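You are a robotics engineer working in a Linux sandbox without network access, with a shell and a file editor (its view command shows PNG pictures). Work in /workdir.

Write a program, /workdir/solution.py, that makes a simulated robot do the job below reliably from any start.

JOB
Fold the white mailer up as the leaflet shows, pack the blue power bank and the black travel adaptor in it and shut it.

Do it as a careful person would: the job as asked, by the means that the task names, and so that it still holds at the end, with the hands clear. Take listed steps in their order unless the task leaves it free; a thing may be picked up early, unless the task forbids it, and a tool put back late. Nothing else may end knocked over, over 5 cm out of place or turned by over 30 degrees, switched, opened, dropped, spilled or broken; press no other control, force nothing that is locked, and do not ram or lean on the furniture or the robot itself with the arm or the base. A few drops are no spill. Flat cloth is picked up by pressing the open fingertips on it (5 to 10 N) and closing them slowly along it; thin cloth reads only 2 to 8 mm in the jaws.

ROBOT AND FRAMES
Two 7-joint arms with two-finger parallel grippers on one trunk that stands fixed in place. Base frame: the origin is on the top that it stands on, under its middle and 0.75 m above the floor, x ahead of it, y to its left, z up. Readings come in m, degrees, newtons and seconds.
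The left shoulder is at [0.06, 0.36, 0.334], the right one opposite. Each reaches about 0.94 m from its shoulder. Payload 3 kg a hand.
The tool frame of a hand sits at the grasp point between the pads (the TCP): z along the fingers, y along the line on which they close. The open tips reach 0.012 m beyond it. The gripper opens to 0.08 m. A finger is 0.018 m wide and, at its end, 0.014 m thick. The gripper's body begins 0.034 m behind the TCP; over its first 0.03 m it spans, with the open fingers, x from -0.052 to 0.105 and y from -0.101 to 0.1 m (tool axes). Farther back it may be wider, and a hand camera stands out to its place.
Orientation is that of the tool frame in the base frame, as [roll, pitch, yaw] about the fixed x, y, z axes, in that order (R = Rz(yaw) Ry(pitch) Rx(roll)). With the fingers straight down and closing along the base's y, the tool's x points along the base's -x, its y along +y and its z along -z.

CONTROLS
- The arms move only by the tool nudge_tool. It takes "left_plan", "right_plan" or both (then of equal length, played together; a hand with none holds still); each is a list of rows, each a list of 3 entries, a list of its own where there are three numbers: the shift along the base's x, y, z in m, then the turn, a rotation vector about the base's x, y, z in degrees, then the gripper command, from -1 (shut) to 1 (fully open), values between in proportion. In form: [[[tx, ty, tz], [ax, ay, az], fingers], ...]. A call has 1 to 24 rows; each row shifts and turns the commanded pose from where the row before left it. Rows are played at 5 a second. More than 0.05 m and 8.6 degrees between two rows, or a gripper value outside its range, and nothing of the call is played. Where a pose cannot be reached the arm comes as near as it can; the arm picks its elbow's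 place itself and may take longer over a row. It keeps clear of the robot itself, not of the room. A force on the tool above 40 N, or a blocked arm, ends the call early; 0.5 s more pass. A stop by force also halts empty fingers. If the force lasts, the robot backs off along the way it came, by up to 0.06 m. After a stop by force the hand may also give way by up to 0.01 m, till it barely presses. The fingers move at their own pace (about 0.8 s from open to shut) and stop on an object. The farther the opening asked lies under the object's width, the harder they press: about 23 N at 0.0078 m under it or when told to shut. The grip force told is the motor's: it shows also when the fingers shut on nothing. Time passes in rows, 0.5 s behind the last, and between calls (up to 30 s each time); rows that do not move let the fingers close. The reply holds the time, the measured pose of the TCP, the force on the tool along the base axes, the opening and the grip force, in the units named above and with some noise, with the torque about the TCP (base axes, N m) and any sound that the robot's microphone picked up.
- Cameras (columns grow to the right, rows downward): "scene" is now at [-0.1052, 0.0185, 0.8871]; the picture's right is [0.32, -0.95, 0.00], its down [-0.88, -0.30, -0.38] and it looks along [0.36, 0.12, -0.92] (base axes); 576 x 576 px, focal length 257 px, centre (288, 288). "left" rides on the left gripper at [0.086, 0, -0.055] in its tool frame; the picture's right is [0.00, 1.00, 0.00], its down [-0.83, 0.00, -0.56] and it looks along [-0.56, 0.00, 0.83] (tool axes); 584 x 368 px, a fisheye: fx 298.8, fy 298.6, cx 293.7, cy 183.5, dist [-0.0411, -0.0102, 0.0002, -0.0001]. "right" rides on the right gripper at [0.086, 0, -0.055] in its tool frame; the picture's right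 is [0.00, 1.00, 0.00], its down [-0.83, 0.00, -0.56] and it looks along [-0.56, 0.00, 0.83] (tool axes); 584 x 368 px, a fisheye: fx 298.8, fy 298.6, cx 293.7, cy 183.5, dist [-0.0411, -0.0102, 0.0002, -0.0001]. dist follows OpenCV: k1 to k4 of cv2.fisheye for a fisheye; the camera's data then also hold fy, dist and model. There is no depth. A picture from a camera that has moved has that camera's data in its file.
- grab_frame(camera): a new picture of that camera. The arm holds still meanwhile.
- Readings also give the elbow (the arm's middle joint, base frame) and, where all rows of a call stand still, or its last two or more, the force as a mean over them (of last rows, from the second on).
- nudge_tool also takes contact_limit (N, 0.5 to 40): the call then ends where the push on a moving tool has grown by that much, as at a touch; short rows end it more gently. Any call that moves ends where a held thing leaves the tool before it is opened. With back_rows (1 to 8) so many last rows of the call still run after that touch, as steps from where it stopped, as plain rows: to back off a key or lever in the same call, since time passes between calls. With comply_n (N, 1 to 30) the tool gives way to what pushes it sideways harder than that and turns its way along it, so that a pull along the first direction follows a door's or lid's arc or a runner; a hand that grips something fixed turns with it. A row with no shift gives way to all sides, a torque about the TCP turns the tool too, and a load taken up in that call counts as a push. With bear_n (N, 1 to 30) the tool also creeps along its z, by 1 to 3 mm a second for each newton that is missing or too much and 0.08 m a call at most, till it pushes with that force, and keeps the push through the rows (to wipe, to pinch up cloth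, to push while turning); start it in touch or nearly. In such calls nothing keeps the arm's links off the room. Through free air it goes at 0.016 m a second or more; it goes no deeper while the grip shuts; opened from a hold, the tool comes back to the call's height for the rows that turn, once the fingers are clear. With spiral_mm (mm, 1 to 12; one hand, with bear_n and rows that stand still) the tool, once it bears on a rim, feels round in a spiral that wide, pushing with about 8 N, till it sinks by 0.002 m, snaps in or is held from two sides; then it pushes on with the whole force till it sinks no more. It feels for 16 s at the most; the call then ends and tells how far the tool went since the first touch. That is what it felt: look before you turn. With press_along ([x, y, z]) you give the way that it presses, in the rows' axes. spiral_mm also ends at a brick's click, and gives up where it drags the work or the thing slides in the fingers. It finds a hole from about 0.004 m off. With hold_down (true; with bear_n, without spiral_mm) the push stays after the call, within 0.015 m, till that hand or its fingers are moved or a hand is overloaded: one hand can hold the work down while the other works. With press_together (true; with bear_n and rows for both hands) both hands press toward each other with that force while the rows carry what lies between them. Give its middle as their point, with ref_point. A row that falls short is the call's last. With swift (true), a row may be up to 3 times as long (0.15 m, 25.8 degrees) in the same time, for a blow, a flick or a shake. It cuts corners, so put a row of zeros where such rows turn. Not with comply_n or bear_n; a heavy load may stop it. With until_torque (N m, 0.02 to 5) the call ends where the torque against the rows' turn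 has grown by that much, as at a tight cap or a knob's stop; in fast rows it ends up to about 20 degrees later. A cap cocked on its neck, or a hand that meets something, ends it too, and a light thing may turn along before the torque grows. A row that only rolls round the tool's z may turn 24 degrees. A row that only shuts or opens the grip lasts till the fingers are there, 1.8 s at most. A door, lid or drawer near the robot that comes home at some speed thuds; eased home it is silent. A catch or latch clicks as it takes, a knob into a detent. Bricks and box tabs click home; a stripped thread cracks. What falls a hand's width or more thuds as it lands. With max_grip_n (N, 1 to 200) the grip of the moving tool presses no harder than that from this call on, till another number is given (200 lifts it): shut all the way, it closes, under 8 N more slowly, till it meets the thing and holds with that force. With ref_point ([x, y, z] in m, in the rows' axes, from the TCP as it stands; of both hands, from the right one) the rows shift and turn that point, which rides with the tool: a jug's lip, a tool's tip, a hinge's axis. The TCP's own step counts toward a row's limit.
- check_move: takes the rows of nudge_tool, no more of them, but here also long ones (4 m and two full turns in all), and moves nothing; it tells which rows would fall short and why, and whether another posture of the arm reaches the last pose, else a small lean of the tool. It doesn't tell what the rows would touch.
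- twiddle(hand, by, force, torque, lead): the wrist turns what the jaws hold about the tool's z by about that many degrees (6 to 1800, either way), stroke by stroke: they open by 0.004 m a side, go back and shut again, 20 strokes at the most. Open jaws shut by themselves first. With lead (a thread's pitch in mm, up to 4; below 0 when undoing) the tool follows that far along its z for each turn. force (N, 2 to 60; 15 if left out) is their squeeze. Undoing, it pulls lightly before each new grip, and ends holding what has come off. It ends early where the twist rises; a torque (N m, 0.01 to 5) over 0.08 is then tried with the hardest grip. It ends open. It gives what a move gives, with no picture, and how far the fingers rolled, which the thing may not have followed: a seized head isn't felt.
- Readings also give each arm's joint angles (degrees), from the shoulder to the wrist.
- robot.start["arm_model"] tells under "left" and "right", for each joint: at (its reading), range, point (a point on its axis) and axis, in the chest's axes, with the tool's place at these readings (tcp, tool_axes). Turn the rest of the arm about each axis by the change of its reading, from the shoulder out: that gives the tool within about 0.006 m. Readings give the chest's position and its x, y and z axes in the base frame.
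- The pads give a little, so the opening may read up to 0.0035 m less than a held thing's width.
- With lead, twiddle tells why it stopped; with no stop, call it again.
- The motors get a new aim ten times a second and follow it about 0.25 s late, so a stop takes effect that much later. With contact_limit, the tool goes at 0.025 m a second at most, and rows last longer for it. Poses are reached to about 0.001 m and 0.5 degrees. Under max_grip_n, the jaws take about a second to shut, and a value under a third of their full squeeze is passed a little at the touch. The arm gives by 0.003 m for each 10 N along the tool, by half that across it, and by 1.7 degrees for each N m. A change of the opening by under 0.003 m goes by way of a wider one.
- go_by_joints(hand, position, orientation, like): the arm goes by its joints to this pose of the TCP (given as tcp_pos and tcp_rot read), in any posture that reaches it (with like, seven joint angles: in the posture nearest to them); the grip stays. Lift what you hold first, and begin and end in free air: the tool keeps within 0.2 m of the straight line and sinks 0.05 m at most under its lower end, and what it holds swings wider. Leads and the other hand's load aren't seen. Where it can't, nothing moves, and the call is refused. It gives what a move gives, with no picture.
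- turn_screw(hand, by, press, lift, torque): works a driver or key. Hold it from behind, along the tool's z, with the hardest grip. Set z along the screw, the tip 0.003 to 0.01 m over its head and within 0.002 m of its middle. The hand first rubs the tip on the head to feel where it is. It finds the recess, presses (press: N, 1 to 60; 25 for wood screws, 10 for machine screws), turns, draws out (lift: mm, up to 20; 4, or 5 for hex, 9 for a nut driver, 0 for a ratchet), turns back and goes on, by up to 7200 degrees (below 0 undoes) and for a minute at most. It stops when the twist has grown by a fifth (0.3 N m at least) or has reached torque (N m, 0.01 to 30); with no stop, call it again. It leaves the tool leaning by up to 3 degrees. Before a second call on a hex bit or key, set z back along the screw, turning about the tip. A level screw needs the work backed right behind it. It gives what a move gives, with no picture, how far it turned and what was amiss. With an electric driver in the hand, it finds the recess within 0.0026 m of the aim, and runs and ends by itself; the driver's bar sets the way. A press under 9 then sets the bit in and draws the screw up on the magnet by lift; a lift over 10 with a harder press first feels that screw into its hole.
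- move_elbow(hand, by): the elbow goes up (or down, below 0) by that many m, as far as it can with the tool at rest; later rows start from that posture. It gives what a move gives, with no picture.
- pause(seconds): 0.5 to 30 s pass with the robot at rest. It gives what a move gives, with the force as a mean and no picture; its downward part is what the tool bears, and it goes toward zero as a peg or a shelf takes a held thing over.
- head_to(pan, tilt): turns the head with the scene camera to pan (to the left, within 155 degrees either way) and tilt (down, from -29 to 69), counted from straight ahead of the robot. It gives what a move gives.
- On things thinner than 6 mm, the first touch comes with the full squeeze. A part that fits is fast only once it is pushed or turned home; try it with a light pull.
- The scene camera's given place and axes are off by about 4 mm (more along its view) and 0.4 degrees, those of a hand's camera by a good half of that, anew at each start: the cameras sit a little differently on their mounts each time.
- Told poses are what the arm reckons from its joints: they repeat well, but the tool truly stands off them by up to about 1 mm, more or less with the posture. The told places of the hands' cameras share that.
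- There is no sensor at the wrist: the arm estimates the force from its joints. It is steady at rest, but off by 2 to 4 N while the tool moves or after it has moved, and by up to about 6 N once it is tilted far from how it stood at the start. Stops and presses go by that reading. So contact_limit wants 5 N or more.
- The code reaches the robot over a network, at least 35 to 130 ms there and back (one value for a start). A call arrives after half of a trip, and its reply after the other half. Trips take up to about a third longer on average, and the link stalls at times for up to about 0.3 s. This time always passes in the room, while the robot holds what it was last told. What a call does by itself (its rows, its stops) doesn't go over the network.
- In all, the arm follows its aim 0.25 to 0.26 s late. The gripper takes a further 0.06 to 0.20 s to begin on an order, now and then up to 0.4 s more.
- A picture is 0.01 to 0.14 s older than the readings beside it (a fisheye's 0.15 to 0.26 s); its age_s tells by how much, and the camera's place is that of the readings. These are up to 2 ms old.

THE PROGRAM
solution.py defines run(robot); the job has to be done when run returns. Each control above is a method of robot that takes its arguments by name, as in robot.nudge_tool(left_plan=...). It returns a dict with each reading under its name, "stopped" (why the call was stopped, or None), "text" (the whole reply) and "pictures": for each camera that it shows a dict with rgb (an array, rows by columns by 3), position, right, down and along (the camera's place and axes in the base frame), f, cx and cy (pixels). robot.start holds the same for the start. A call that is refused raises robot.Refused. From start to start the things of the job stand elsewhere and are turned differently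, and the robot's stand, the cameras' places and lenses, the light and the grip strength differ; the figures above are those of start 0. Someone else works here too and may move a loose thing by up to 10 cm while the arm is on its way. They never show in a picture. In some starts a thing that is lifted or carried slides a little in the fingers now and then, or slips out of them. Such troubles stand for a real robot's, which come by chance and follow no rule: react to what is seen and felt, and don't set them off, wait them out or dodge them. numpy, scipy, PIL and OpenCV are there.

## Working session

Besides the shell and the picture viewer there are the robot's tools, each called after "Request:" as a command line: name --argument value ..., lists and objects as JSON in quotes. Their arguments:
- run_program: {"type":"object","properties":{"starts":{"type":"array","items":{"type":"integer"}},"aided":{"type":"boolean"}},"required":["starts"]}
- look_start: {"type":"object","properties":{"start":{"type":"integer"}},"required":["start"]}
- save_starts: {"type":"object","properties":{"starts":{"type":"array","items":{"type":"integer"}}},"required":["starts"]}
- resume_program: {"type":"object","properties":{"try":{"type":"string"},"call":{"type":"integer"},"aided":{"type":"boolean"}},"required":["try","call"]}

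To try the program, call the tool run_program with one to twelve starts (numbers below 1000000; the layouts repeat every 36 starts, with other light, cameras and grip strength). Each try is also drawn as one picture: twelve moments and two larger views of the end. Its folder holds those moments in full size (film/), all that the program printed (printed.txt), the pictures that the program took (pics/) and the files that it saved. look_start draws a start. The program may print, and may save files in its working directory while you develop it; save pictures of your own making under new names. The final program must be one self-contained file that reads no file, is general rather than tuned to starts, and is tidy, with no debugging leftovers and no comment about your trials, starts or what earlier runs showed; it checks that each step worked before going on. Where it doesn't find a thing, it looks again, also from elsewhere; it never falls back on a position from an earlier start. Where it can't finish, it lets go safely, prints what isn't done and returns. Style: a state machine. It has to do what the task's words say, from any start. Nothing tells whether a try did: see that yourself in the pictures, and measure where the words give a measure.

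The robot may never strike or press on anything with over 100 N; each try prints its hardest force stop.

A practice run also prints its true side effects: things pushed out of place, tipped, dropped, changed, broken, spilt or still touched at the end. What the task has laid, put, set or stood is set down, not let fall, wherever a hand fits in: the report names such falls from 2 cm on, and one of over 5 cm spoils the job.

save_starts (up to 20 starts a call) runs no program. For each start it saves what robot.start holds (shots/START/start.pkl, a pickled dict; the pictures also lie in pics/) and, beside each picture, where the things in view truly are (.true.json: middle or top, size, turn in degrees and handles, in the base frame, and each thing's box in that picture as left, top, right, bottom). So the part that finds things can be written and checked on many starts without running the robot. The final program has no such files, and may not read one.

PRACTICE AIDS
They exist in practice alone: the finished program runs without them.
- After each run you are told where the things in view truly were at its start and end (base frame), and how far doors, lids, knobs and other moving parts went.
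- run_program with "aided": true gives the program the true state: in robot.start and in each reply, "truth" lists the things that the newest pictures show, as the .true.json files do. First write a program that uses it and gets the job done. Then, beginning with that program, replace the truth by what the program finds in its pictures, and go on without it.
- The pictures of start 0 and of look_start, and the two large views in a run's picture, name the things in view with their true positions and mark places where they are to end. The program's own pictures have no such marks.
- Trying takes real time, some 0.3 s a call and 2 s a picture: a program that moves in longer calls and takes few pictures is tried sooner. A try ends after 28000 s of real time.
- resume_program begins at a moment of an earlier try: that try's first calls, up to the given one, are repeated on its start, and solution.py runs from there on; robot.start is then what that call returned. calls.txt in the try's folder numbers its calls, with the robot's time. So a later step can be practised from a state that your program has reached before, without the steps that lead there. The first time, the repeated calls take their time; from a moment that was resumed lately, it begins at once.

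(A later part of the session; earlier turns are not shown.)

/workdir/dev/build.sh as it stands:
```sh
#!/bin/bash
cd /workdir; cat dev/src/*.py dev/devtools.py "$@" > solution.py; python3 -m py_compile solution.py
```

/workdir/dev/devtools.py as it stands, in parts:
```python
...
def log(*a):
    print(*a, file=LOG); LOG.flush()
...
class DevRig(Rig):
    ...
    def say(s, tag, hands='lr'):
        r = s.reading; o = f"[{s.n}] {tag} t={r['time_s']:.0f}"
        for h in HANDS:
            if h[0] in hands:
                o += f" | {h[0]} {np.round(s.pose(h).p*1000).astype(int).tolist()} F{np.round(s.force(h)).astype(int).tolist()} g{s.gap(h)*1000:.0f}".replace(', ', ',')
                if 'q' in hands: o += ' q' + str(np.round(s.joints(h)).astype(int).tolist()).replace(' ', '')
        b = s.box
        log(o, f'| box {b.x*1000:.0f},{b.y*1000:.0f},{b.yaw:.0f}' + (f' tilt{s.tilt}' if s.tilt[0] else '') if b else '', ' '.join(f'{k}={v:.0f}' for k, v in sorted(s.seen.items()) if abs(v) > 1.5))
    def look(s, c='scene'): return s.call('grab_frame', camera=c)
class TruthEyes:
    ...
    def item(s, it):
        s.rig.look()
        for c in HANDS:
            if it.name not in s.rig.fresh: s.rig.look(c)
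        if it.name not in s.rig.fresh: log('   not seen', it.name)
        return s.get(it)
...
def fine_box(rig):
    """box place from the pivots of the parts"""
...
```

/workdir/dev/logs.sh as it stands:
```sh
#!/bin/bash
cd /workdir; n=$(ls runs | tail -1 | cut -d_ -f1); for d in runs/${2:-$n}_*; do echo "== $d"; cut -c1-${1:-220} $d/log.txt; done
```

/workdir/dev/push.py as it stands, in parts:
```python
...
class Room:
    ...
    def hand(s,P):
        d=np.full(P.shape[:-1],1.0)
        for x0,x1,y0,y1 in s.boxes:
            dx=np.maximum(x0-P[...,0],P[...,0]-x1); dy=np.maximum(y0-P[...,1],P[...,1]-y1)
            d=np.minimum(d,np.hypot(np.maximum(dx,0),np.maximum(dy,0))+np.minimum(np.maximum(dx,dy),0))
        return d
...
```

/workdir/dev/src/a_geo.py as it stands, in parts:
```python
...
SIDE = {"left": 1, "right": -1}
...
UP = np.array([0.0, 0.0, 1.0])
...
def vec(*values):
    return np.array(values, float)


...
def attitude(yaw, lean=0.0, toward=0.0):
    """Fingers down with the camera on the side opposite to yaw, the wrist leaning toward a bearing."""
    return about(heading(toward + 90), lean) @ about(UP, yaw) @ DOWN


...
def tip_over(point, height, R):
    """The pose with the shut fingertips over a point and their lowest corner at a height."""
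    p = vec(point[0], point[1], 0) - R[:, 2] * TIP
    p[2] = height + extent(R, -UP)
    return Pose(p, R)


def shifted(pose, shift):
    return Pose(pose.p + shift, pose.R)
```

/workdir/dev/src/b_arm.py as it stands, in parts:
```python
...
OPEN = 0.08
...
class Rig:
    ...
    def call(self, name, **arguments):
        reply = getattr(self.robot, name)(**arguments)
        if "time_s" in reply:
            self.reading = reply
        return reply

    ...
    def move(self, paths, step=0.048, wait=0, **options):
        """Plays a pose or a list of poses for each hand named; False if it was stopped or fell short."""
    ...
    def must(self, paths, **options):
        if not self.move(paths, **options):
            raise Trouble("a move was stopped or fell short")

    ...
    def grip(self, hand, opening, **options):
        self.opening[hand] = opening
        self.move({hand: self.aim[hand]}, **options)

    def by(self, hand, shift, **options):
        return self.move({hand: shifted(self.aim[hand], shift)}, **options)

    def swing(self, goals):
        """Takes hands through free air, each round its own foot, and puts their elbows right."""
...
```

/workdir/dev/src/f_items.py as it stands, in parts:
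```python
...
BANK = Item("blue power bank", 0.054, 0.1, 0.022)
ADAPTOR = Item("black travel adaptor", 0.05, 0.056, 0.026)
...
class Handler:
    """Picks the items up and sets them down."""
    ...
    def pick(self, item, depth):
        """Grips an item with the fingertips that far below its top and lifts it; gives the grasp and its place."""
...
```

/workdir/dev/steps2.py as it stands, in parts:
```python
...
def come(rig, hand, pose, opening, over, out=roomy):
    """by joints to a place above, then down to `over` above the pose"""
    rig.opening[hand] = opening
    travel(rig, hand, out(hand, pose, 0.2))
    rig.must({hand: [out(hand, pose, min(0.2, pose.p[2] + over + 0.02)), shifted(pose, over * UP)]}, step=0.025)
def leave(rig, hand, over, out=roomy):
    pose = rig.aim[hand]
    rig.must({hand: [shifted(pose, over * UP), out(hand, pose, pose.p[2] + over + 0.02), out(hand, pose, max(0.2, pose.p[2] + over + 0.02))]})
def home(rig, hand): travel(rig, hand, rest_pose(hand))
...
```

View /workdir/runs/054_start9/film.png

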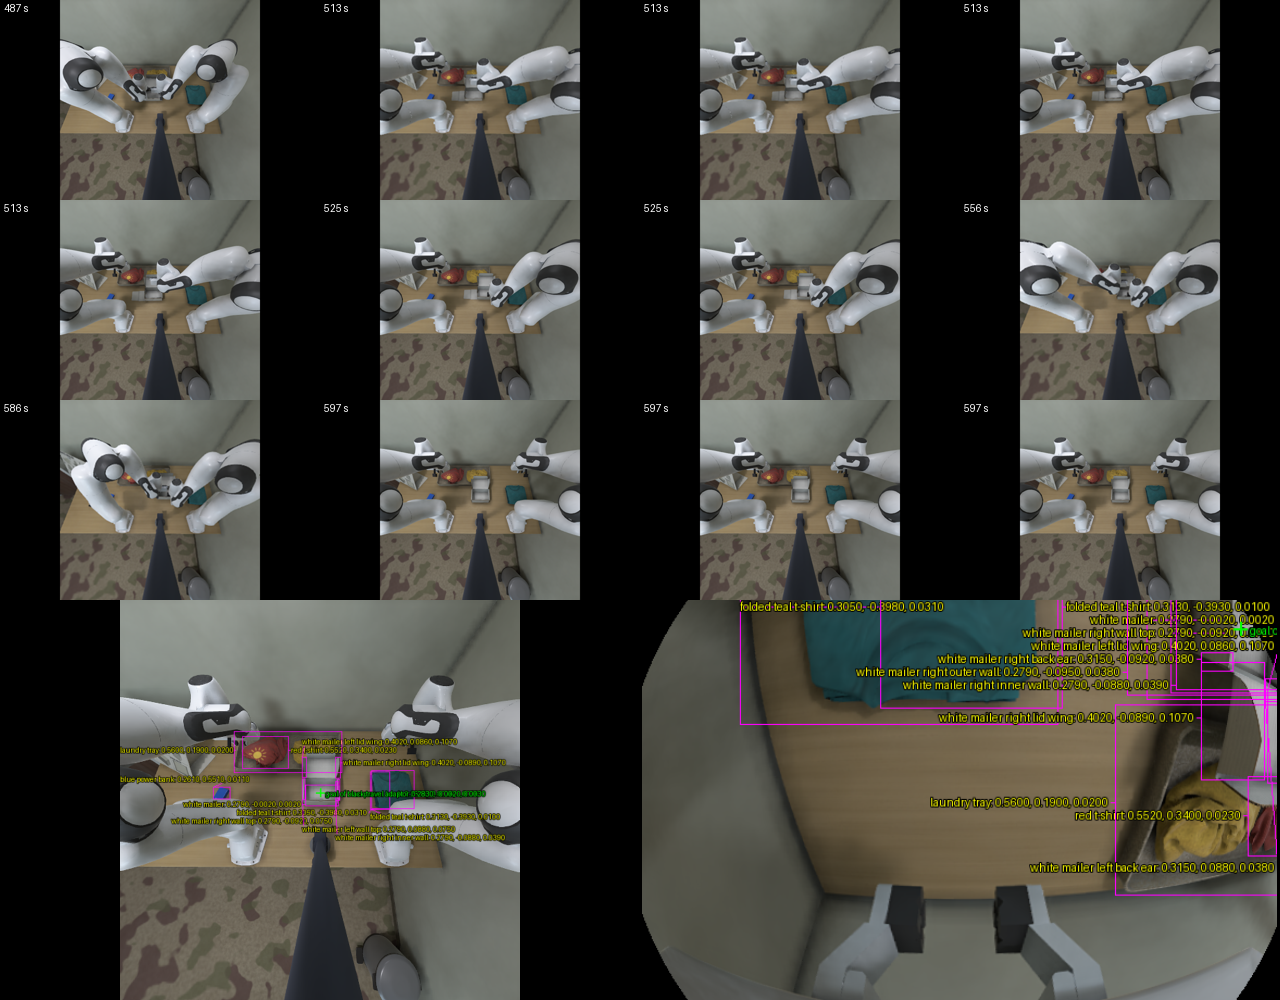

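```bash
cd /workdir && tail -3 runs/054_start9/calls.txt; cat dev/x2.py; python3 - <<'EOF'
import json,glob
for f in sorted(glob.glob('shots/9/pics/*scene.true.json'))[:1]:
    d=json.load(open(f))
    for t in (d['things'] if isinstance(d,dict) else d):
        if any(k in t['name'] for k in ('inside','tuck','lid','bank','adaptor')): print(t)
EOF
```

```text
327 594.4 s nudge_tool
328 596.8 s go_by_joints
329 596.8 s grab_frame
def first_lift(flap, top=45, bias=0.003):
    return [flap.arc(a, 0.0005, bias) for a in np.linspace(0, top, 10)]
def second_lift(flap, top, bias=0.002):
    return [flap.arc(a, 0.011, bias) for a in [16, 16, 22, 28, 34, 40, 47, 54, 62, 70] + list(range(80, top + 1, 10))]
def tuck(rig):
    box = fine_box(rig); log(box); hand, other = 'right', 'left'
    flap = Flap(box.at(0.04, 0.254), heading(box.yaw + 90), 0.0665, attitude(box.yaw + 180)); L = flap.length
    hold = tip_over(box.at(-0.068, 0.12), CARD, attitude(box.yaw + 18))
    rig.opening.update(left=0.04, right=0)
    rig.swing({hand: flap.at(L + 0.004, 0.07), other: shifted(hold, 0.07 * UP)}); rig.say('over', 'lrq')
    rig.must({hand: flap.at(L + 0.004, 0.006), other: shifted(hold, 0.004 * UP)}, step=0.02)
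    rig.must({hand: [flap.at(L + 0.004, -0.0005), flap.at(L - 0.003, -0.0005)]}, step=0.003); rig.say('pushed', hand[0])
    flap = flap._replace(hinge=flap.hinge - 0.003 * flap.outward)
    rig.must({other: shifted(hold, -0.007 * UP)}, step=0.002); rig.say('hold', other[0])
    rig.must({hand: first_lift(flap)}); rig.say('lift', hand[0])
    rig.must({hand: [flap.arc(45, 0.001, -0.005), flap.at(L + 0.004, 0.55 * L), flap.arc(16, 0.011, -0.006)]}, step=0.012); rig.say('rest', hand[0])
    rig.must({hand: second_lift(flap, 100)}); rig.say('100', hand[0])
    if rig.ang['T'] < 45: raise Trouble('not raised')
    for a in (110, 120, 130, 140, 150, 160):
        ok = rig.move({hand: [flap.arc(a - 5, 0.013), flap.arc(a, 0.013)]}, wait=1); rig.say('%d' % a, hand[0])
        if not ok or rig.force(hand)[2] > 12: break
    rig.call('pause', seconds=5); rig.say('held', hand[0])
    rig.move({hand: [flap.arc(b, 0.013) for b in np.arange(a, 60, -10)]}, wait=2); rig.say('back', hand[0])
    rig.move({h: shifted(rig.aim[h], 0.08 * UP) for h in HANDS})
def wings(rig):
    box = fine_box(rig); log(box); L = 0.063
    def both(f, turn): return {h: f(Flap(box.at(-SIDE[h] * 0.082, 0.206), heading(box.yaw + 90 + 90 * SIDE[h]), L, attitude(box.yaw + 90 - turn * SIDE[h]))) for h in HANDS}
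    rig.opening.update(left=0, right=0)
    rig.swing(both(lambda f: f.at(L + 0.008, 0.07), 0)); rig.say('over', 'lrq')
    rig.must(both(lambda f: f.at(L + 0.008, 0.005), 0), step=0.02)
    rig.must(both(lambda f: [f.at(L + 0.008, -0.0005), f.at(L - 0.0015, -0.0005)], 0), step=0.003); rig.say('squeeze')
    rig.must(both(lambda f: first_lift(f, 45, 0.002), 0)); rig.say('lift')
    rig.must(both(lambda f: [f.arc(45, 0.001, -0.005), f.at(L + 0.01, 0.55 * L)], 0), step=0.012); rig.say('rest')
    rig.must(both(lambda f: [f.at(L + 0.01, 0.55 * L), f.arc(16, 0.011, -0.007)], 90), step=0.012); rig.say('turned', 'lrq')
    rig.must(both(lambda f: second_lift(f, 120, 0.0015), 90)); rig.say('120', 'lrq')
    for a in (130, 140, 150):
        ok = rig.move(both(lambda f: [f.arc(a - 5, 0.013 + (a - 125) / 3000), f.arc(a, 0.013 + (a - 120) / 3000)], 90), wait=1); rig.say('%d' % a)
        if not ok or rig.force('left')[2] > 12: break
    rig.call('pause', seconds=5); rig.say('held')
    rig.move(both(lambda f: [f.arc(b, 0.014) for b in np.arange(a - 10, 60, -10)], 90), wait=2); rig.say('back')
    rig.move({h: shifted(rig.aim[h], 0.06 * UP) for h in HANDS})
def experiment(robot):
    rig = DevRig(robot); rig.look()
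    tuck(rig)
    rig.rest(*HANDS); rig.look(); rig.say('look', '')
    box = fine_box(rig); log(box)
    Slider(rig, None).drag([box.at(0, 0.1)], vec(0.12 - box.x, -box.y)); rig.rest(*HANDS); rig.look(); rig.say('dragged', '')
    wings(rig)
    rig.rest(*HANDS); rig.look(); rig.say('look', '')
{'name': 'blue power bank', 'centre': [0.261, 0.551, 0.011], 'size': [0.054, 0.1, 0.022], 'yaw': 72.0, 'tilt': 0, 'foot_top_z': [0.0, 0.022], 'box': [207, 231, 225, 243]}
{'name': 'white mailer inside', 'top': [0.082, 0.155, 0.003], 'size': [0.142, 0.096], 'yaw': -91.0}
{'name': 'black travel adaptor', 'centre': [0.256, -0.165, 0.013], 'size': [0.05, 0.056, 0.026], 'yaw': 87.0, 'tilt': 0, 'foot_top_z': [0.0, 0.026], 'box': [368, 307, 388, 327]}
{'name': 'white mailer tuck flap', 'centre': [0.365, 0.149, 0.002], 'handles': [[0.39, 0.148, 0.002]], 'moves': 'turns', 'axis': [-0.02, -1.0, 0.0], 'pivot': [0.332, 0.149, 0.002], 'now': -0.0, 'shut_open': [90.0, 0.0], 'box': [290, 249, 330, 276]}
{'name': 'white mailer left lid wing', 'centre': [0.275, 0.26, 0.002], 'handles': [[0.287, 0.288, 0.002]], 'moves': 'turns', 'axis': [1.0, -0.02, 0.0], 'pivot': [0.272, 0.233, 0.002], 'now': 0.0, 'shut_open': [90.0, 0.0], 'box': [267, 259, 288, 283]}
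{'name': 'white mailer right lid wing', 'centre': [0.27, 0.041, 0.002], 'handles': [[0.281, 0.012, 0.002]], 'moves': 'turns', 'axis': [-1.0, 0.02, 0.0], 'pivot': [0.268, 0.069, 0.002], 'now': 0.0, 'shut_open': [90.0, 0.0], 'box': [314, 278, 338, 303]}
{'name': 'white mailer lid', 'centre': [0.272, 0.151, 0.002], 'moves': 'turns', 'axis': [-0.02, -1.0, 0.0], 'pivot': [0.212, 0.152, 0.002], 'now': -0.0, 'shut_open': [90.0, 0.0], 'box': [275, 260, 326, 302]}
```

```bash
cd /workdir && sed -n 1,60p dev/src/c_blank.py; grep -n "adaptor" runs/022_start9/log.txt | head; cut -c1-200 runs/042_start9/log.txt | sed -n 1,60p; ls tmp | head -50
```

```text
# ---------------------------------------------------------------------------- the blank and the room

# The mailer's frame: X along the front wall, Y from the middle of the bottom toward the lid.
CARD = 0.003
HALF_OUTLINE = np.array([
    (0.012, -0.134), (0.090, -0.134), (0.090, -0.132), (0.121, -0.130), (0.146, -0.116), (0.146, -0.0628),
    (0.166, -0.0628), (0.166, -0.0588), (0.243, -0.056), (0.243, 0.056), (0.166, 0.0588), (0.166, 0.0628),
    (0.146, 0.0628), (0.146, 0.116), (0.121, 0.130), (0.090, 0.132), (0.082, 0.137), (0.093, 0.138), (0.105, 0.144),
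    (0.121, 0.157), (0.133, 0.170), (0.145, 0.187), (0.145, 0.224), (0.082, 0.246), (0.082, 0.253), (0.0765, 0.253),
    (0.0765, 0.298), (0.071, 0.312), (0.057, 0.318)])
OUTLINE = np.vstack([HALF_OUTLINE, HALF_OUTLINE[::-1] * (-1, 1)])
MIDDLE = vec(0, 0.061)


class Place(namedtuple("Place", "x y yaw")):
    """Where a thing lies on the table."""

    def at(self, X=0.0, Y=0.0, z=0.0):
        return vec(self.x, self.y, z) + X * heading(self.yaw) + Y * heading(self.yaw + 90)

    def spread(self, points):
        return turned(points, self.yaw) + (self.x, self.y)

    def moved(self, shift):
        return Place(self.x + shift[0], self.y + shift[1], self.yaw)


class Room:
    """A map of the table: its bounds and what else lies on it."""

    CELL = 0.01
    CORNER = vec(-0.6, -1.0)
    SHAPE = (150, 210)

    def __init__(self, table, clutter):
        self.table = table
        self.clutter = clutter
        self.update([])

    @classmethod
    def cells(cls):
        return np.stack(np.indices(cls.SHAPE), -1) * cls.CELL + cls.CORNER

    def update(self, outlines):
        taken = self.clutter.astype(np.uint8)
        for outline in outlines:
            cv2.fillPoly(taken, [np.round((outline - self.CORNER) / self.CELL)[:, ::-1].astype(np.int32)], 1)
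        self.free = self.CELL * (cv2.distanceTransform(1 - taken, cv2.DIST_L2, 5).clip(0, 100)
                                 - cv2.distanceTransform(taken, cv2.DIST_L2, 5))

    def distance(self, points):
        """From points to the nearest thing on the table."""
        index = np.clip(np.round((points[..., :2] - self.CORNER) / self.CELL), 0, np.array(self.SHAPE) - 1).astype(int)
        return self.free[index[..., 0], index[..., 1]]

    def inside(self, points):
        """From points to the table's edge; below 0 beyond it."""
        x0, x1, y0, y1 = self.table
2:black travel adaptor Place(x=0.256, y=-0.165, yaw=87.0)
5:black travel adaptor Place(x=0.181, y=0.719, yaw=-18.0)
Place(x=0.307, y=-0.036, yaw=-89.0)
[6] pinched t=283 | r [246,-67,69] F[0,0,6] g3 q[56,6,2,165,-1,10,-33] | box 307,-37,-89 B=68 F=90 L=-75
[7] carried t=284 | r [234,-69,70] F[2,0,1] g3 q[57,5,2,166,-2,9,-30] | box 296,-41,-90 B=67 F=89 L=-76
Place(x=0.296, y=-0.041, yaw=-90.0)
[14] hold t=295 | r [336,-215,15] F[-2,-2,14] g0 q[28,17,0,168,0,-5,-62] | box 296,-41,-90 B=67 F=79 L=-76 T=93 rw=88
[16] over t=299 | l [222,91,97] F[1,1,1] g50 q[57,-5,2,171,0,14,-31] | box 296,-41,-90 F=79 rw=88
[19] pinched t=303 | l [234,91,63] F[-1,2,1] g3 q[55,5,1,169,-3,6,-31] | box 296,-41,-90 F=90 rw=88
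[20] 90 t=306 | l [277,49,63] F[0,2,1] g3 q[37,10,15,158,-13,12,-115] | box 296,-41,-90 B=67 F=90 lfe=90
[21] top t=308 | l [255,12,64] F[4,3,3] g4 q[27,14,28,154,-26,15,-162] | box 296,-41,-90 B=67 F=87 lfe=147 rw=88
[23] back t=315 | l [277,50,63] F[1,-1,3] g3 | box 296,-41,-90 B=67 F=90 lfe=88
[25] free t=318 | box 296,-41,-90 B=67 F=79 lfe=86 rw=88
[27] over t=322 | l [370,98,98] F[1,1,0] g50 q[38,6,2,155,0,19,-49] | box 296,-41,-90 B=67 lfe=86 lw=87
[30] pinched t=326 | l [358,98,63] F[0,0,0] g3 q[38,12,2,156,-2,12,-47] | box 296,-41,-90 B=90 lfe=86 lw=87
[31] 90 t=330 | l [309,49,63] F[-1,2,1] g3 q[68,12,-14,155,12,14,42] | box 296,-41,-90 B=89 F=79 lbe=89 lfe=86 lw=87
[32] top t=332 | l [335,5,63] F[-2,0,1] g3 q[80,19,-24,145,23,19,98] | box 296,-41,-90 B=89 F=79 L=-79 lbe=152 lfe=86 lw=78
[34] back t=339 | l [309,50,63] F[-2,2,5] g3 | box 296,-41,-90 B=89 F=79 lbe=88 lfe=86 lw=78
[36] free t=341 | box 296,-41,-90 B=70 lbe=88 lfe=86 lw=78 rw=88
Place(x=0.296, y=-0.041, yaw=-90.0)
[45] pinched t=357 | r [235,-71,69] F[0,-1,5] g3 q[57,5,2,166,-1,9,-30] | box 296,-42,-90 B=68 F=90 L=-80 lbe=88 lfe=86
[46] carried t=360 | r [233,45,69] F[1,0,4] g2 q[62,15,4,148,-3,17,-21] | box 295,74,-90 B=67 F=90 L=-79 lbe=88 lfe=86
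Place(x=0.295, y=0.074, yaw=-90.0)
[53] hold t=372 | l [335,229,15] F[-3,3,13] g0 q[26,17,-1,169,-1,-6,-64] | box 295,74,-90 B=67 F=79 L=-79 T=92 lbe=88 lfe=86 lw=78
[55] over t=376 | r [222,-59,98] F[1,1,1] g50 q[60,-2,2,166,0,15,-29] | box 295,74,-90 B=67 F=79 lbe=88 lfe=86 lw=78
[58] pinched t=380 | r [234,-58,62] F[1,0,1] g3 q[59,7,1,164,-1,8,-30] | box 295,74,-90 F=90 lbe=88 lfe=86 lw=78
[59] 90 t=383 | r [276,-16,63] F[0,-1,-1] g3 q[39,13,16,154,-15,14,-111] | box 295,74,-90 B=67 F=89 lbe=88 lfe=86 rfe=90
[60] top t=386 | r [254,20,63] F[4,-6,4] g4 q[29,17,29,149,-28,18,-159] | box 296,74,-90 B=67 F=87 lbe=88 lfe=86 lw=78 rfe=147
[62] back t=393 | r [275,-17,63] F[0,0,0] g3 | box 295,74,-90 B=67 F=89 lbe=88 lfe=86 rfe=88
[64] free t=396 | box 295,74,-90 B=67 F=80 L=-79 lbe=88 lfe=86 lw=78 rfe=86
[66] over t=400 | r [368,-65,98] F[1,-1,0] g50 q[41,8,3,151,-1,21,-45] | box 295,74,-90 lbe=88 lfe=86 lw=78 rfe=86 rw=88
[69] pinched t=403 | r [357,-65,62] F[2,-2,0] g3 q[42,14,3,152,-3,15,-43] | box 295,74,-90 lbe=88 lfe=86 lw=78 rfe=86 rw=88
[70] 90 t=406 | r [308,-16,63] F[1,-2,4] g3 q[70,15,-13,151,12,15,46] | box 295,74,-90 B=89 F=80 lbe=88 lfe=86 rbe=90 rfe=86 rw=88
[71] top t=409 | r [334,27,63] F[0,-2,2] g3 q[84,22,-25,141,25,22,99] | box 295,74,-90 B=89 F=80 L=-81 lbe=88 lfe=86 rbe=152 rfe=86 rw=78
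[73] back t=416 | r [307,-18,64] F[2,1,0] g3 | box 295,74,-90 B=89 F=80 lbe=88 lfe=86 rbe=88 rfe=86 rw=78
[75] free t=418 | box 295,74,-90 B=70 F=80 L=-81 lbe=88 lfe=86 lw=78 rbe=88 rfe=86 rw=78
[79] look t=426 | box 295,74,-90 L=-81 T=92 lbe=88 lfe=86 lw=78
Place(x=0.295, y=0.074, yaw=-90.0)
[81] over t=429 | l [299,166,94] F[1,0,0] g44 q[38,-5,1,172,0,13,-46] | box 295,74,-90 B=70 F=80 L=-81 T=92 lbe=88 lfe=86 lw=78 rbe=88 rfe=86
[82] grab t=431 | l [300,165,86] F[-3,1,11] g44 | box 295,74,-90 B=70 F=80 L=-81 T=92 lbe=88 lfe=86 lw=78 rbe=88 rfe=86
[83] grab t=433 | l [298,165,84] F[-4,1,10] g36 | box 297,73,-89 B=74 F=80 L=-81 T=92 lbe=87 lfe=86 lw=78 rbe=88 rfe=86
[84] grab t=434 | l [298,165,82] F[-1,1,11] g27 | box 298,72,-89 B=78 F=79 L=-81 T=92 lbe=86 lfe=86 lw=78 rbe=88 rfe=86
[85] grab t=435 | l [297,165,80] F[-1,2,14] g20 | box 298,72,-89 B=81 F=81 L=-81 T=92 lbe=85 lfe=87 lw=78 rbe=88 rfe=86
[86] grab t=436 | l [296,165,77] F[1,2,14] g11 | box 298,72,-89 B=86 F=84 L=-81 T=92 lbe=85 lfe=87 lw=78 rbe=88 rfe=86
[87] grab t=437 | l [296,165,75] F[2,1,14] g5 | box 298,72,-89 B=88 F=87 L=-81 T=92 lbe=86 lfe=86 lw=78 rbe=88 rfe=86
[88] grab t=438 | l [297,165,74] F[0,2,19] g4 | box 298,72,-89 B=88 F=87 L=-81 T=92 lbe=86 lfe=86 lw=78 rbe=88 rfe=86
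a.png
b.png
log.txt
m.png
m0.png
m12.png
m18.png
m24.png
m30.png
m6.png
t.py
```

```bash
cd /workdir && cat > dev/steps4.py <<'EOF'
def pack(rig, eyes, item, X):
    handler = Handler(rig, eyes); depth = 0.009
    grasp, place = handler.pick(item, depth); hand = grasp.hand; rig.say('picked %.3f' % grasp.across, hand[0] + 'q')
    rig.look(); box = fine_box(rig); log(box)
    def at(z): return tip_over(box.at(X, 0.004), z, attitude(box.yaw + 90))
    high = 0.095 + item.height - depth
    rig.must({hand: shifted(rig.aim[hand], (at(high).p[2] - rig.aim[hand].p[2]) * UP)}, step=0.025)
    rig.swing({hand: at(high)}); rig.say('over', hand[0] + 'q'); rig.look(hand)
    rig.move({hand: at(0.038)}, step=0.008, contact_limit=8); rig.say('in', hand[0])
    rig.move({hand: at(0.028)}, step=0.001, contact_limit=5); rig.say('low', hand[0])
    rig.grip(hand, grasp.across + 0.006); rig.call('pause', seconds=1); rig.look(hand); log(rig.things[item.name])
    leave(rig, hand, 0.06); home(rig, hand)
def d2(a): return vec(math.cos(math.radians(a)), math.sin(math.radians(a)))
HINGE = vec(0.063, 0.074)
def on_tuck(lam, T, u): return HINGE + 0.12 * d2(lam) + u * d2(lam + T) + 0.0015 * d2(lam + T - 90)
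def raise_lid(rig, box, hand='right'):
    R = attitude(box.yaw + 180); rig.opening[hand] = OPEN
    def rear(Y, z): return tip_over(box.at(0, Y - rig.opening[hand] / 2), z, R)
    def on(lam, T=107):
        Y, z = on_tuck(lam, T, 0.035); return rear(Y, z + 0.014 * max(0, math.tan(math.radians(lam + T - 180))))
    come(rig, hand, on(7, 72), OPEN, 0.05); rig.must({hand: on(7, 72)}, step=0.015); rig.say('behind', hand[0] + 'q')
    rig.must({hand: on(7)}, step=0.005); rig.say('pressed', hand[0])
    for lam in range(17, 118, 10):
        rig.must({hand: [on(lam - 5), on(lam)]}); rig.say('lam %d' % lam, hand[0])
    rig.call('pause', seconds=3); rig.say('held', hand[0] + 'q')
    rig.must({hand: [on(l) for l in (110, 100, 90, 80)]}); rig.by(hand, 0.04 * UP, step=0.01); rig.look(); rig.say('free', hand[0])
EOF
cat > dev/y6.py <<'EOF'
def experiment(robot):
    rig = DevRig(robot); eyes = TruthEyes(rig)
    rig.things.setdefault(ADAPTOR.name, {'centre': [0.181, 0.719, 0.013], 'yaw': -18})
    rig.walls = (-0.59, 0.98)
    pack(rig, eyes, BANK, -0.026); pack(rig, eyes, ADAPTOR, 0.030)
    rig.look(); box = fine_box(rig); log(box); rig.say('packed')
    raise_lid(rig, box)
EOF
dev/build.sh dev/steps.py dev/steps2.py dev/steps3.py dev/steps4.py dev/y6.py
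```

```text
(no output)
```

Request:
resume_program --try "054_start9" --call 329 --aided true

```text
start 9: the program ran to its end; ended at 654 s after 43 calls; force stops 3, the hardest at 46 N; side effects: post box right dust is still touched; post box left dust is still touched; post box right side is still touched; ml adaptor is still touched; post box flap is still touched; picture: runs/055_start9/film.png
truly, at the start (base frame, m): white mailer middle [0.078, 0.155, 0.002], turned -91.0 degrees; blue power bank middle [0.261, 0.551, 0.011], turned 72.0 degrees; white mailer inside top [0.082, 0.155, 0.003], turned -91.0 degrees; black travel adaptor middle [0.256, -0.165, 0.013], turned 87.0 degrees; yellow long-sleeved t-shirt middle [0.565, 0.044, 0.024], its own corners (two of the hem, then the upper outer ends) [[0.627, 0.084, 0.009], [0.631, 0.043, 0.006], [0.601, -0.035, 0.008], [0.488, 0.052, 0.006]], the middle of its top edge [0.589, -0.039, 0.006], 18% lying open; red t-shirt middle [0.552, 0.34, 0.023], its own corners (two of the hem, then the upper outer ends) [[0.636, 0.308, 0.007], [0.553, 0.295, 0.026], [0.521, 0.387, 0.006], [0.629, 0.224, 0.006]], the middle of its top edge [0.461, 0.346, 0.008], 25% lying open; laundry tray middle [0.56, 0.19, 0.02], turned -90.0 degrees; white mailer tuck flap middle [0.365, 0.149, 0.002], turned to -0.0 degrees (shut 90.0, open 0.0); mailer leaflet middle [0.591, 0.748, 0.133], turned -91.0 degrees; white mailer left lid wing middle [0.275, 0.26, 0.002], turned to 0.0 degrees (shut 90.0, open 0.0); white mailer right lid wing middle [0.27, 0.041, 0.002], turned to 0.0 degrees (shut 90.0, open 0.0); white mailer lid middle [0.272, 0.151, 0.002], turned to -0.0 degrees (shut 90.0, open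 0.0); white mailer left back ear middle [0.177, 0.271, 0.002], turned to 0.0 degrees (shut 90.0, open 0.0); white mailer left inner wall middle [0.082, 0.364, 0.002], turned to 0.0 degrees (shut 90.0, open 0.0); white mailer right back ear middle [0.171, 0.035, 0.002], turned to 0.0 degrees (shut 90.0, open 0.0)
truly, at the end (base frame, m): white mailer middle [0.063, -0.15, 0.002], turned -116.0 degrees; blue power bank middle [0.301, 0.038, 0.011], turned 87.0 degrees; white mailer inside top [0.067, -0.151, 0.003], turned -116.0 degrees; black travel adaptor middle [0.251, -0.108, 0.097], turned -87.0 degrees; white mailer left lid wing middle [0.204, -0.131, 0.103], turned to 99.3 degrees (shut 90.0, open 0.0); white mailer tuck flap middle [0.213, -0.222, 0.109], turned to 111.4 degrees (shut 90.0, open 0.0); white mailer lid middle [0.171, -0.202, 0.076], turned to -89.2 degrees (shut 90.0, open 0.0); white mailer left wall top middle [0.102, -0.068, 0.075], turned to 81.1 degrees (shut 90.0, open 0.0); white mailer back wall middle [0.118, -0.176, 0.038], turned to 91.0 degrees (shut 90.0, open 0.0); white mailer left inner wall middle [0.1, -0.072, 0.04], turned to 98.3 degrees (shut 90.0, open 0.0); white mailer right lid wing middle [0.134, -0.279, 0.104], turned to 82.2 degrees (shut 90.0, open 0.0); white mailer front wall middle [0.007, -0.123, 0.038], turned to 89.8 degrees (shut 90.0, open 0.0); folded teal t-shirt middle [0.305, -0.398, 0.031], turned -89.0 degrees; white mailer right wall top middle [0.024, -0.231, 0.075], turned to 82.8 degrees (shut 90.0, open 0.0); white mailer right inner wall middle [0.026, -0.227, 0.039], turned to 96.6 degrees (shut 90.0, open 0.0); folded teal t-shirt middle [0.313, -0.393, 0.01], turned -91.0 degrees
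truly, parts that move: white mailer tuck flap turns from 90 (shut) to 0 (open) degrees: -0 at the start, -0 to 114.5 on the way, 111.4 at the end; white mailer left lid wing turns from 90 (shut) to 0 (open) degrees: 0 at the start, 0 to 109.5 on the way, 99.3 at the end; white mailer right lid wing turns from 90 (shut) to 0 (open) degrees: 0 at the start, 0 to 82.2 on the way, 82.2 at the end; white mailer lid turns from 90 (shut) to 0 (open) degrees: -0 at the start, -89.2 to -0 on the way, -89.2 at the end; white mailer left back ear turns from 90 (shut) to 0 (open) degrees: 0 at the start, 0 to 90 on the way, 89.6 at the end; white mailer left inner wall turns from 90 (shut) to 0 (open) degrees: 0 at the start, 0 to 104.8 on the way, 98.3 at the end; white mailer right back ear turns from 90 (shut) to 0 (open) degrees: 0 at the start, 0 to 89.5 on the way, 89.5 at the end; white mailer right inner wall turns from 90 (shut) to 0 (open) degrees: 97 at the start, 96.6 to 97 on the way, 96.6 at the end
```

```bash
cd /workdir; dev/logs.sh 220
```

```text
== runs/055_start9
[7] picked 0.054 t=603 | l [267,549,73] F[1,1,-1] g54 q[-21,2,-13,163,-36,38,-19] | box 280,-1,-90 B=87 L=-81 T=92 rfe=90 ri=97 ro=90 rt=83 rw=78
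Place(x=np.float64(0.27977524681130445), y=np.float64(-0.001038490370255312), yaw=-89.89257487095503)
[10] over t=608 | l [284,25,120] F[1,1,-1] g53 q[24,1,32,156,-2,23,57] | box 228,-97,-90 B=87 F=90 L=-81 T=92 lbe=90 lfe=90 li=99 lo=90 lt=80 lw=87 rt=83 rw=78
   [12] nudge_tool stopped in row 6 (left hand): the force on the tool changed by as much as was asked; the commanded pose now li 
[12] in t=610 | l [284,24,89] F[1,0,1] g53 | box 228,-98,-90 B=87 F=90 L=-81 T=92 lbe=90 lfe=90 li=99 lo=90 lt=81 lw=87 rbe=90 rt=83 rw=78
   [13] nudge_tool stopped in row 3 (left hand): the force on the tool changed by as much as was asked; the commanded pose now li 
[13] low t=611 | l [285,25,89] F[0,0,0] g53 | box 228,-98,-90 B=87 F=90 L=-81 T=92 lbe=90 lfe=90 li=99 lo=90 lt=81 lw=87 rbe=90 rt=83 rw=78
{'name': 'blue power bank', 'centre': [0.301, 0.038, 0.011], 'size': [0.054, 0.1, 0.022], 'yaw': 87.0, 'tilt': 0, 'foot_top_z': [0.0, 0.022]}
   [26] nudge_tool stopped in row 3 (left hand): the held thing left the tool; the commanded pose is now the measured one 
   [27] nudge_tool stopped in row 5 (left hand): the force on the tool changed by as much as was asked; the commanded pose now li 
[38] picked 0.050 t=644 | l [205,709,74] F[0,0,-2] g49 q[-68,7,1,160,-1,13,-24] | box 229,-96,-90 B=87 L=-81 T=92 lw=87 rfe=90 ri=97 ro=90 rt=83 rw=78
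Place(x=np.float64(0.22869953639628424), y=np.float64(-0.09642222814505796), yaw=-89.75235499844653)
   [42] nudge_tool stopped in row 13 (left hand): the force on the tool passed its limit at 40 N (the readings are from after the 
   [43] go_by_joints stopped (left hand): the force on the tool passed its limit at 46 N (the readings are from after the stop); th 
Traceback (most recent call last):
  File "solution.py", line 755, in run
    try: experiment(robot)
         ~~~~~~~~~~^^^^^^^
  File "solution.py", line 1003, in experiment
    pack(rig, eyes, BANK, -0.026); pack(rig, eyes, ADAPTOR, 0.030)
                                   ~~~~^^^^^^^^^^^^^^^^^^^^^^^^^^^
  File "solution.py", line 980, in pack
    rig.swing({hand: at(high)}); rig.say('over', hand[0] + 'q'); rig.look(hand)
    ~~~~~~~~~^^^^^^^^^^^^^^^^^^
  File "solution.py", line 279, in swing
    raise Trouble("the %s hand did not get to its place" % hand)
<run_path>.Trouble: the left hand did not get to its place
```

```bash
cd /workdir && python3 - <<'EOF'
s=open('dev/steps4.py').read()
s=s.replace("""    rig.swing({hand: at(high)}); rig.say('over', hand[0] + 'q'); rig.look(hand)
""","""    rig.swing({hand: tip_over(box.at(-SIDE[hand] * 0.145, 0), high, at(high).R)}); rig.must({hand: at(high)}, step=0.03); rig.say('over', hand[0] + 'q'); rig.look(hand)
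""")
open('dev/steps4.py','w').write(s)
EOF
dev/build.sh dev/steps.py dev/steps2.py dev/steps3.py dev/steps4.py dev/y6.py
```

```text
(no output)
```

Request:
resume_program --try "054_start9" --call 329 --aided true

```text
start 9: the program ran to its end; ended at 676 s after 59 calls; force stops 0; side effects: ml bank was dropped, not set down; blue power bank was let fall 5 cm into its place; picture: runs/056_start9/film.png
truly, at the start (base frame, m): white mailer middle [0.078, 0.155, 0.002], turned -91.0 degrees; blue power bank middle [0.261, 0.551, 0.011], turned 72.0 degrees; white mailer inside top [0.082, 0.155, 0.003], turned -91.0 degrees; black travel adaptor middle [0.256, -0.165, 0.013], turned 87.0 degrees; yellow long-sleeved t-shirt middle [0.565, 0.044, 0.024], its own corners (two of the hem, then the upper outer ends) [[0.627, 0.084, 0.009], [0.631, 0.043, 0.006], [0.601, -0.035, 0.008], [0.488, 0.052, 0.006]], the middle of its top edge [0.589, -0.039, 0.006], 18% lying open; red t-shirt middle [0.552, 0.34, 0.023], its own corners (two of the hem, then the upper outer ends) [[0.636, 0.308, 0.007], [0.553, 0.295, 0.026], [0.521, 0.387, 0.006], [0.629, 0.224, 0.006]], the middle of its top edge [0.461, 0.346, 0.008], 25% lying open; laundry tray middle [0.56, 0.19, 0.02], turned -90.0 degrees; white mailer tuck flap middle [0.365, 0.149, 0.002], turned to -0.0 degrees (shut 90.0, open 0.0); mailer leaflet middle [0.591, 0.748, 0.133], turned -91.0 degrees; white mailer left lid wing middle [0.275, 0.26, 0.002], turned to 0.0 degrees (shut 90.0, open 0.0); white mailer right lid wing middle [0.27, 0.041, 0.002], turned to 0.0 degrees (shut 90.0, open 0.0); white mailer lid middle [0.272, 0.151, 0.002], turned to -0.0 degrees (shut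 90.0, open 0.0); white mailer left back ear middle [0.177, 0.271, 0.002], turned to 0.0 degrees (shut 90.0, open 0.0); white mailer left inner wall middle [0.082, 0.364, 0.002], turned to 0.0 degrees (shut 90.0, open 0.0); white mailer right back ear middle [0.171, 0.035, 0.002], turned to 0.0 degrees (shut 90.0, open 0.0)
truly, at the end (base frame, m): white mailer middle [0.303, -0.116, 0.002], turned -69.0 degrees; blue power bank middle [0.301, 0.026, 0.011], turned 112.0 degrees; white mailer inside top [0.306, -0.115, 0.003], turned -69.0 degrees; black travel adaptor middle [0.319, -0.142, 0.016], turned -69.0 degrees; white mailer right lid wing middle [0.443, -0.156, 0.115], turned to 78.5 degrees (shut 90.0, open 0.0); white mailer left lid wing middle [0.38, 0.008, 0.115], turned to 77.6 degrees (shut 90.0, open 0.0); white mailer lid middle [0.418, -0.072, 0.089], turned to -73.0 degrees (shut 90.0, open 0.0); white mailer tuck flap middle [0.463, -0.055, 0.135], turned to 93.6 degrees (shut 90.0, open 0.0); white mailer right wall top middle [0.335, -0.2, 0.075], turned to 82.8 degrees (shut 90.0, open 0.0); white mailer left wall top middle [0.27, -0.032, 0.075], turned to 81.5 degrees (shut 90.0, open 0.0); white mailer back wall middle [0.362, -0.093, 0.038], turned to 87.0 degrees (shut 90.0, open 0.0); white mailer front wall middle [0.245, -0.138, 0.038], turned to 89.8 degrees (shut 90.0, open 0.0); white mailer right inner wall middle [0.334, -0.197, 0.039], turned to 96.6 degrees (shut 90.0, open 0.0); white mailer left inner wall middle [0.272, -0.036, 0.04], turned to 97.9 degrees (shut 90.0, open 0.0); white mailer left back ear middle [0.304, -0.019, 0.038], turned to 89.5 degrees (shut 90.0, open 0.0); white mailer right outer wall middle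 [0.336, -0.204, 0.038], turned to 89.7 degrees (shut 90.0, open 0.0)
truly, parts that move: white mailer tuck flap turns from 90 (shut) to 0 (open) degrees: -0 at the start, -0 to 107.5 on the way, 93.6 at the end; white mailer left lid wing turns from 90 (shut) to 0 (open) degrees: 0 at the start, 0 to 77.6 on the way, 77.6 at the end; white mailer right lid wing turns from 90 (shut) to 0 (open) degrees: 0 at the start, 0 to 78.5 on the way, 78.5 at the end; white mailer lid turns from 90 (shut) to 0 (open) degrees: -0 at the start, -90.8 to -0 on the way, -73 at the end; white mailer left back ear turns from 90 (shut) to 0 (open) degrees: 0 at the start, 0 to 89.5 on the way, 89.5 at the end; white mailer left inner wall turns from 90 (shut) to 0 (open) degrees: 0 at the start, 0 to 99.3 on the way, 97.9 at the end; white mailer right back ear turns from 90 (shut) to 0 (open) degrees: 0 at the start, 0 to 89.5 on the way, 89.5 at the end; white mailer right wall top turns from 90 (shut) to 0 (open) degrees: 82.6 at the start, 82.6 to 82.8 on the way, 82.8 at the end
```

```bash
cd /workdir; dev/logs.sh 220
```

```text
== runs/056_start9
[7] picked 0.054 t=603 | l [267,549,74] F[2,1,0] g54 q[-21,2,-14,163,-36,38,-20] | box 280,-1,-90 B=87 L=-81 T=92 rbe=90 ri=97 ro=90 rt=83 rw=78
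Place(x=np.float64(0.27977524681130445), y=np.float64(-0.001038490370255312), yaw=-89.89257487095503)
[11] over t=608 | l [284,25,120] F[0,2,0] g54 q[27,1,29,156,-1,23,57] | box 305,-86,-71 B=87 F=90 L=-81 T=92 lbe=90 li=99 lo=90 lt=80 lw=78 rbe=90 ri=97 rt=83
   [13] nudge_tool stopped in row 6 (left hand): the force on the tool changed by as much as was asked; the commanded pose now li 
[13] in t=611 | l [284,25,89] F[-1,1,1] g54 | box 314,-105,-69 B=87 F=90 L=-81 T=92 lbe=90 lfe=90 li=98 lo=90 lt=81 lw=78 rbe=90 ri=97 rt=83
   [14] nudge_tool stopped in row 4 (left hand): the force on the tool changed by as much as was asked; the commanded pose now li 
[14] low t=612 | l [284,25,89] F[0,1,0] g54 | box 313,-105,-70 B=87 F=90 L=-81 T=92 lbe=90 lfe=90 li=98 lo=90 lt=81 lw=78 rbe=90 ri=97 rt=83
{'name': 'blue power bank', 'centre': [0.301, 0.026, 0.011], 'size': [0.054, 0.1, 0.022], 'yaw': 112.0, 'tilt': 0, 'foot_top_z': [0.0, 0.022]}
[27] picked 0.050 t=626 | l [181,719,74] F[1,1,-2] g49 q[-39,9,-28,159,18,14,-12] | box 314,-111,-69 B=87 F=90 L=-81 T=92 rbe=90 ri=97 ro=90 rt=83 rw=78
Place(x=np.float64(0.31393661859139743), y=np.float64(-0.11103709624312999), yaw=-69.04928333911234)
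[31] over t=635 | l [328,-138,125] F[0,1,-1] g49 q[36,23,25,124,-16,36,94] | box 314,-111,-69 B=87 F=90 L=-81 lbe=90 li=98 lo=90 lt=82 rbe=90 ri=97 ro=90 rt=83 rw=78
[33] in t=639 | l [329,-138,51] F[0,1,0] g49 | box 314,-111,-69 B=87 F=90 lbe=90 lfe=90 li=98 lo=90 lt=82 rbe=90 rfe=90 ri=97 ro=90 rt=83
   [34] nudge_tool stopped in row 10 (left hand): the force on the tool changed by as much as was asked; the commanded pose now l 
[34] low t=642 | l [330,-138,42] F[-1,1,1] g49 | box 314,-111,-69 B=87 F=90 lbe=90 lfe=90 li=98 lo=90 lt=82 rbe=90 rfe=90 ri=97 ro=90 rt=83
{'name': 'black travel adaptor', 'centre': [0.33, -0.137, 0.016], 'size': [0.05, 0.056, 0.026], 'yaw': -68.0, 'tilt': 0, 'foot_top_z': [0.003, 0.029]}
Place(x=0.314, y=-0.112, yaw=-69.0)
[40] packed t=649 | l [420,360,261] F[1,0,0] g56 | r [420,-360,260] F[0,-1,0] g24 | box 314,-112,-69 L=-81 T=92 rbe=90 rfe=90 ri=97 ro=90 rt=83 rw=78
[43] behind t=655 | r [454,-58,207] F[2,0,0] g80 q[27,2,10,137,0,41,-73] | box 314,-112,-69 B=87 L=-81 T=92 lbe=90 li=98 lt=82 lw=78 rbe=90 ri=97 rt=83 rw=78
[44] pressed t=659 | r [435,-66,134] F[2,-1,1] g80 | box 311,-113,-69 B=87 L=-91 T=108 lbe=90 li=98 lt=82 lw=78 rbe=90 ri=97 ro=90 rt=83 rw=78
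[45] lam 17 t=660 | r [426,-69,151] F[2,1,-1] g80 | box 309,-114,-69 B=87 L=-82 T=106 lbe=90 li=98 lt=82 lw=78 rbe=90 ri=97 ro=90 rt=83 rw=78
[46] lam 27 t=661 | r [414,-74,167] F[1,0,0] g80 | box 307,-115,-69 B=87 L=-74 T=105 lbe=90 li=98 lt=82 lw=78 rbe=90 ri=97 ro=90 rt=83 rw=78
[47] lam 37 t=662 | r [400,-80,180] F[1,0,0] g80 | box 303,-116,-69 B=87 L=-68 T=105 lbe=90 li=98 lt=82 lw=78 rbe=90 ri=97 ro=90 rt=83 rw=78
[48] lam 47 t=663 | r [383,-86,190] F[1,-1,0] g80 | box 303,-116,-69 B=87 L=-73 T=94 lbe=90 li=98 lt=82 lw=78 rbe=90 ri=97 ro=90 rt=83 rw=78
[49] lam 57 t=664 | r [365,-93,197] F[2,-1,0] g80 | box 303,-116,-69 B=87 L=-73 T=94 lbe=90 li=98 lt=82 lw=78 rbe=90 ri=97 ro=90 rt=83 rw=78
[50] lam 67 t=665 | r [347,-99,202] F[2,0,0] g80 | box 303,-116,-69 B=87 L=-73 T=94 lbe=90 li=98 lt=82 lw=78 rbe=90 ri=97 ro=90 rt=83 rw=78
[51] lam 77 t=666 | r [328,-107,203] F[2,1,0] g80 | box 303,-116,-69 B=87 F=90 L=-73 T=94 lbe=90 li=98 lt=82 lw=78 rbe=90 ri=97 rt=83 rw=78
[52] lam 87 t=667 | r [309,-114,203] F[1,0,0] g80 | box 303,-116,-69 B=87 F=90 L=-73 T=94 li=98 lt=82 lw=78 rbe=90 ri=97 ro=90 rt=83 rw=78
[53] lam 97 t=668 | r [292,-121,199] F[2,0,0] g80 | box 303,-116,-69 B=87 F=90 L=-73 li=98 lo=90 lt=82 lw=78 rfe=90 ri=97 ro=90 rt=83 rw=78
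[54] lam 107 t=669 | r [275,-127,192] F[2,1,0] g80 | box 303,-116,-69 B=87 F=90 L=-73 li=98 lo=90 lt=82 lw=78 rfe=90 ri=97 ro=90 rt=83 rw=78
[55] lam 117 t=670 | r [261,-133,184] F[1,0,0] g80 | box 303,-116,-69 B=87 F=90 L=-73 lbe=90 li=98 lo=90 lt=82 rbe=90 rfe=90 ri=97 ro=90 rt=83
[56] held t=673 | r [261,-133,184] F[1,1,1] g80 q[37,-29,14,172,12,37,-70] | box 303,-116,-69 B=87 F=90 L=-73 lbe=90 li=98 lo=90 lt=82 rbe=90 rfe=90 ri=97 ro=90 rt=83
[59] free t=676 | r [322,-109,244] F[0,0,0] g80 | box 303,-116,-69 B=87 F=90 L=-73 T=94 lbe=90 li=98 lt=82 lw=78 rbe=90 ri=97 rt=83 rw=78
```

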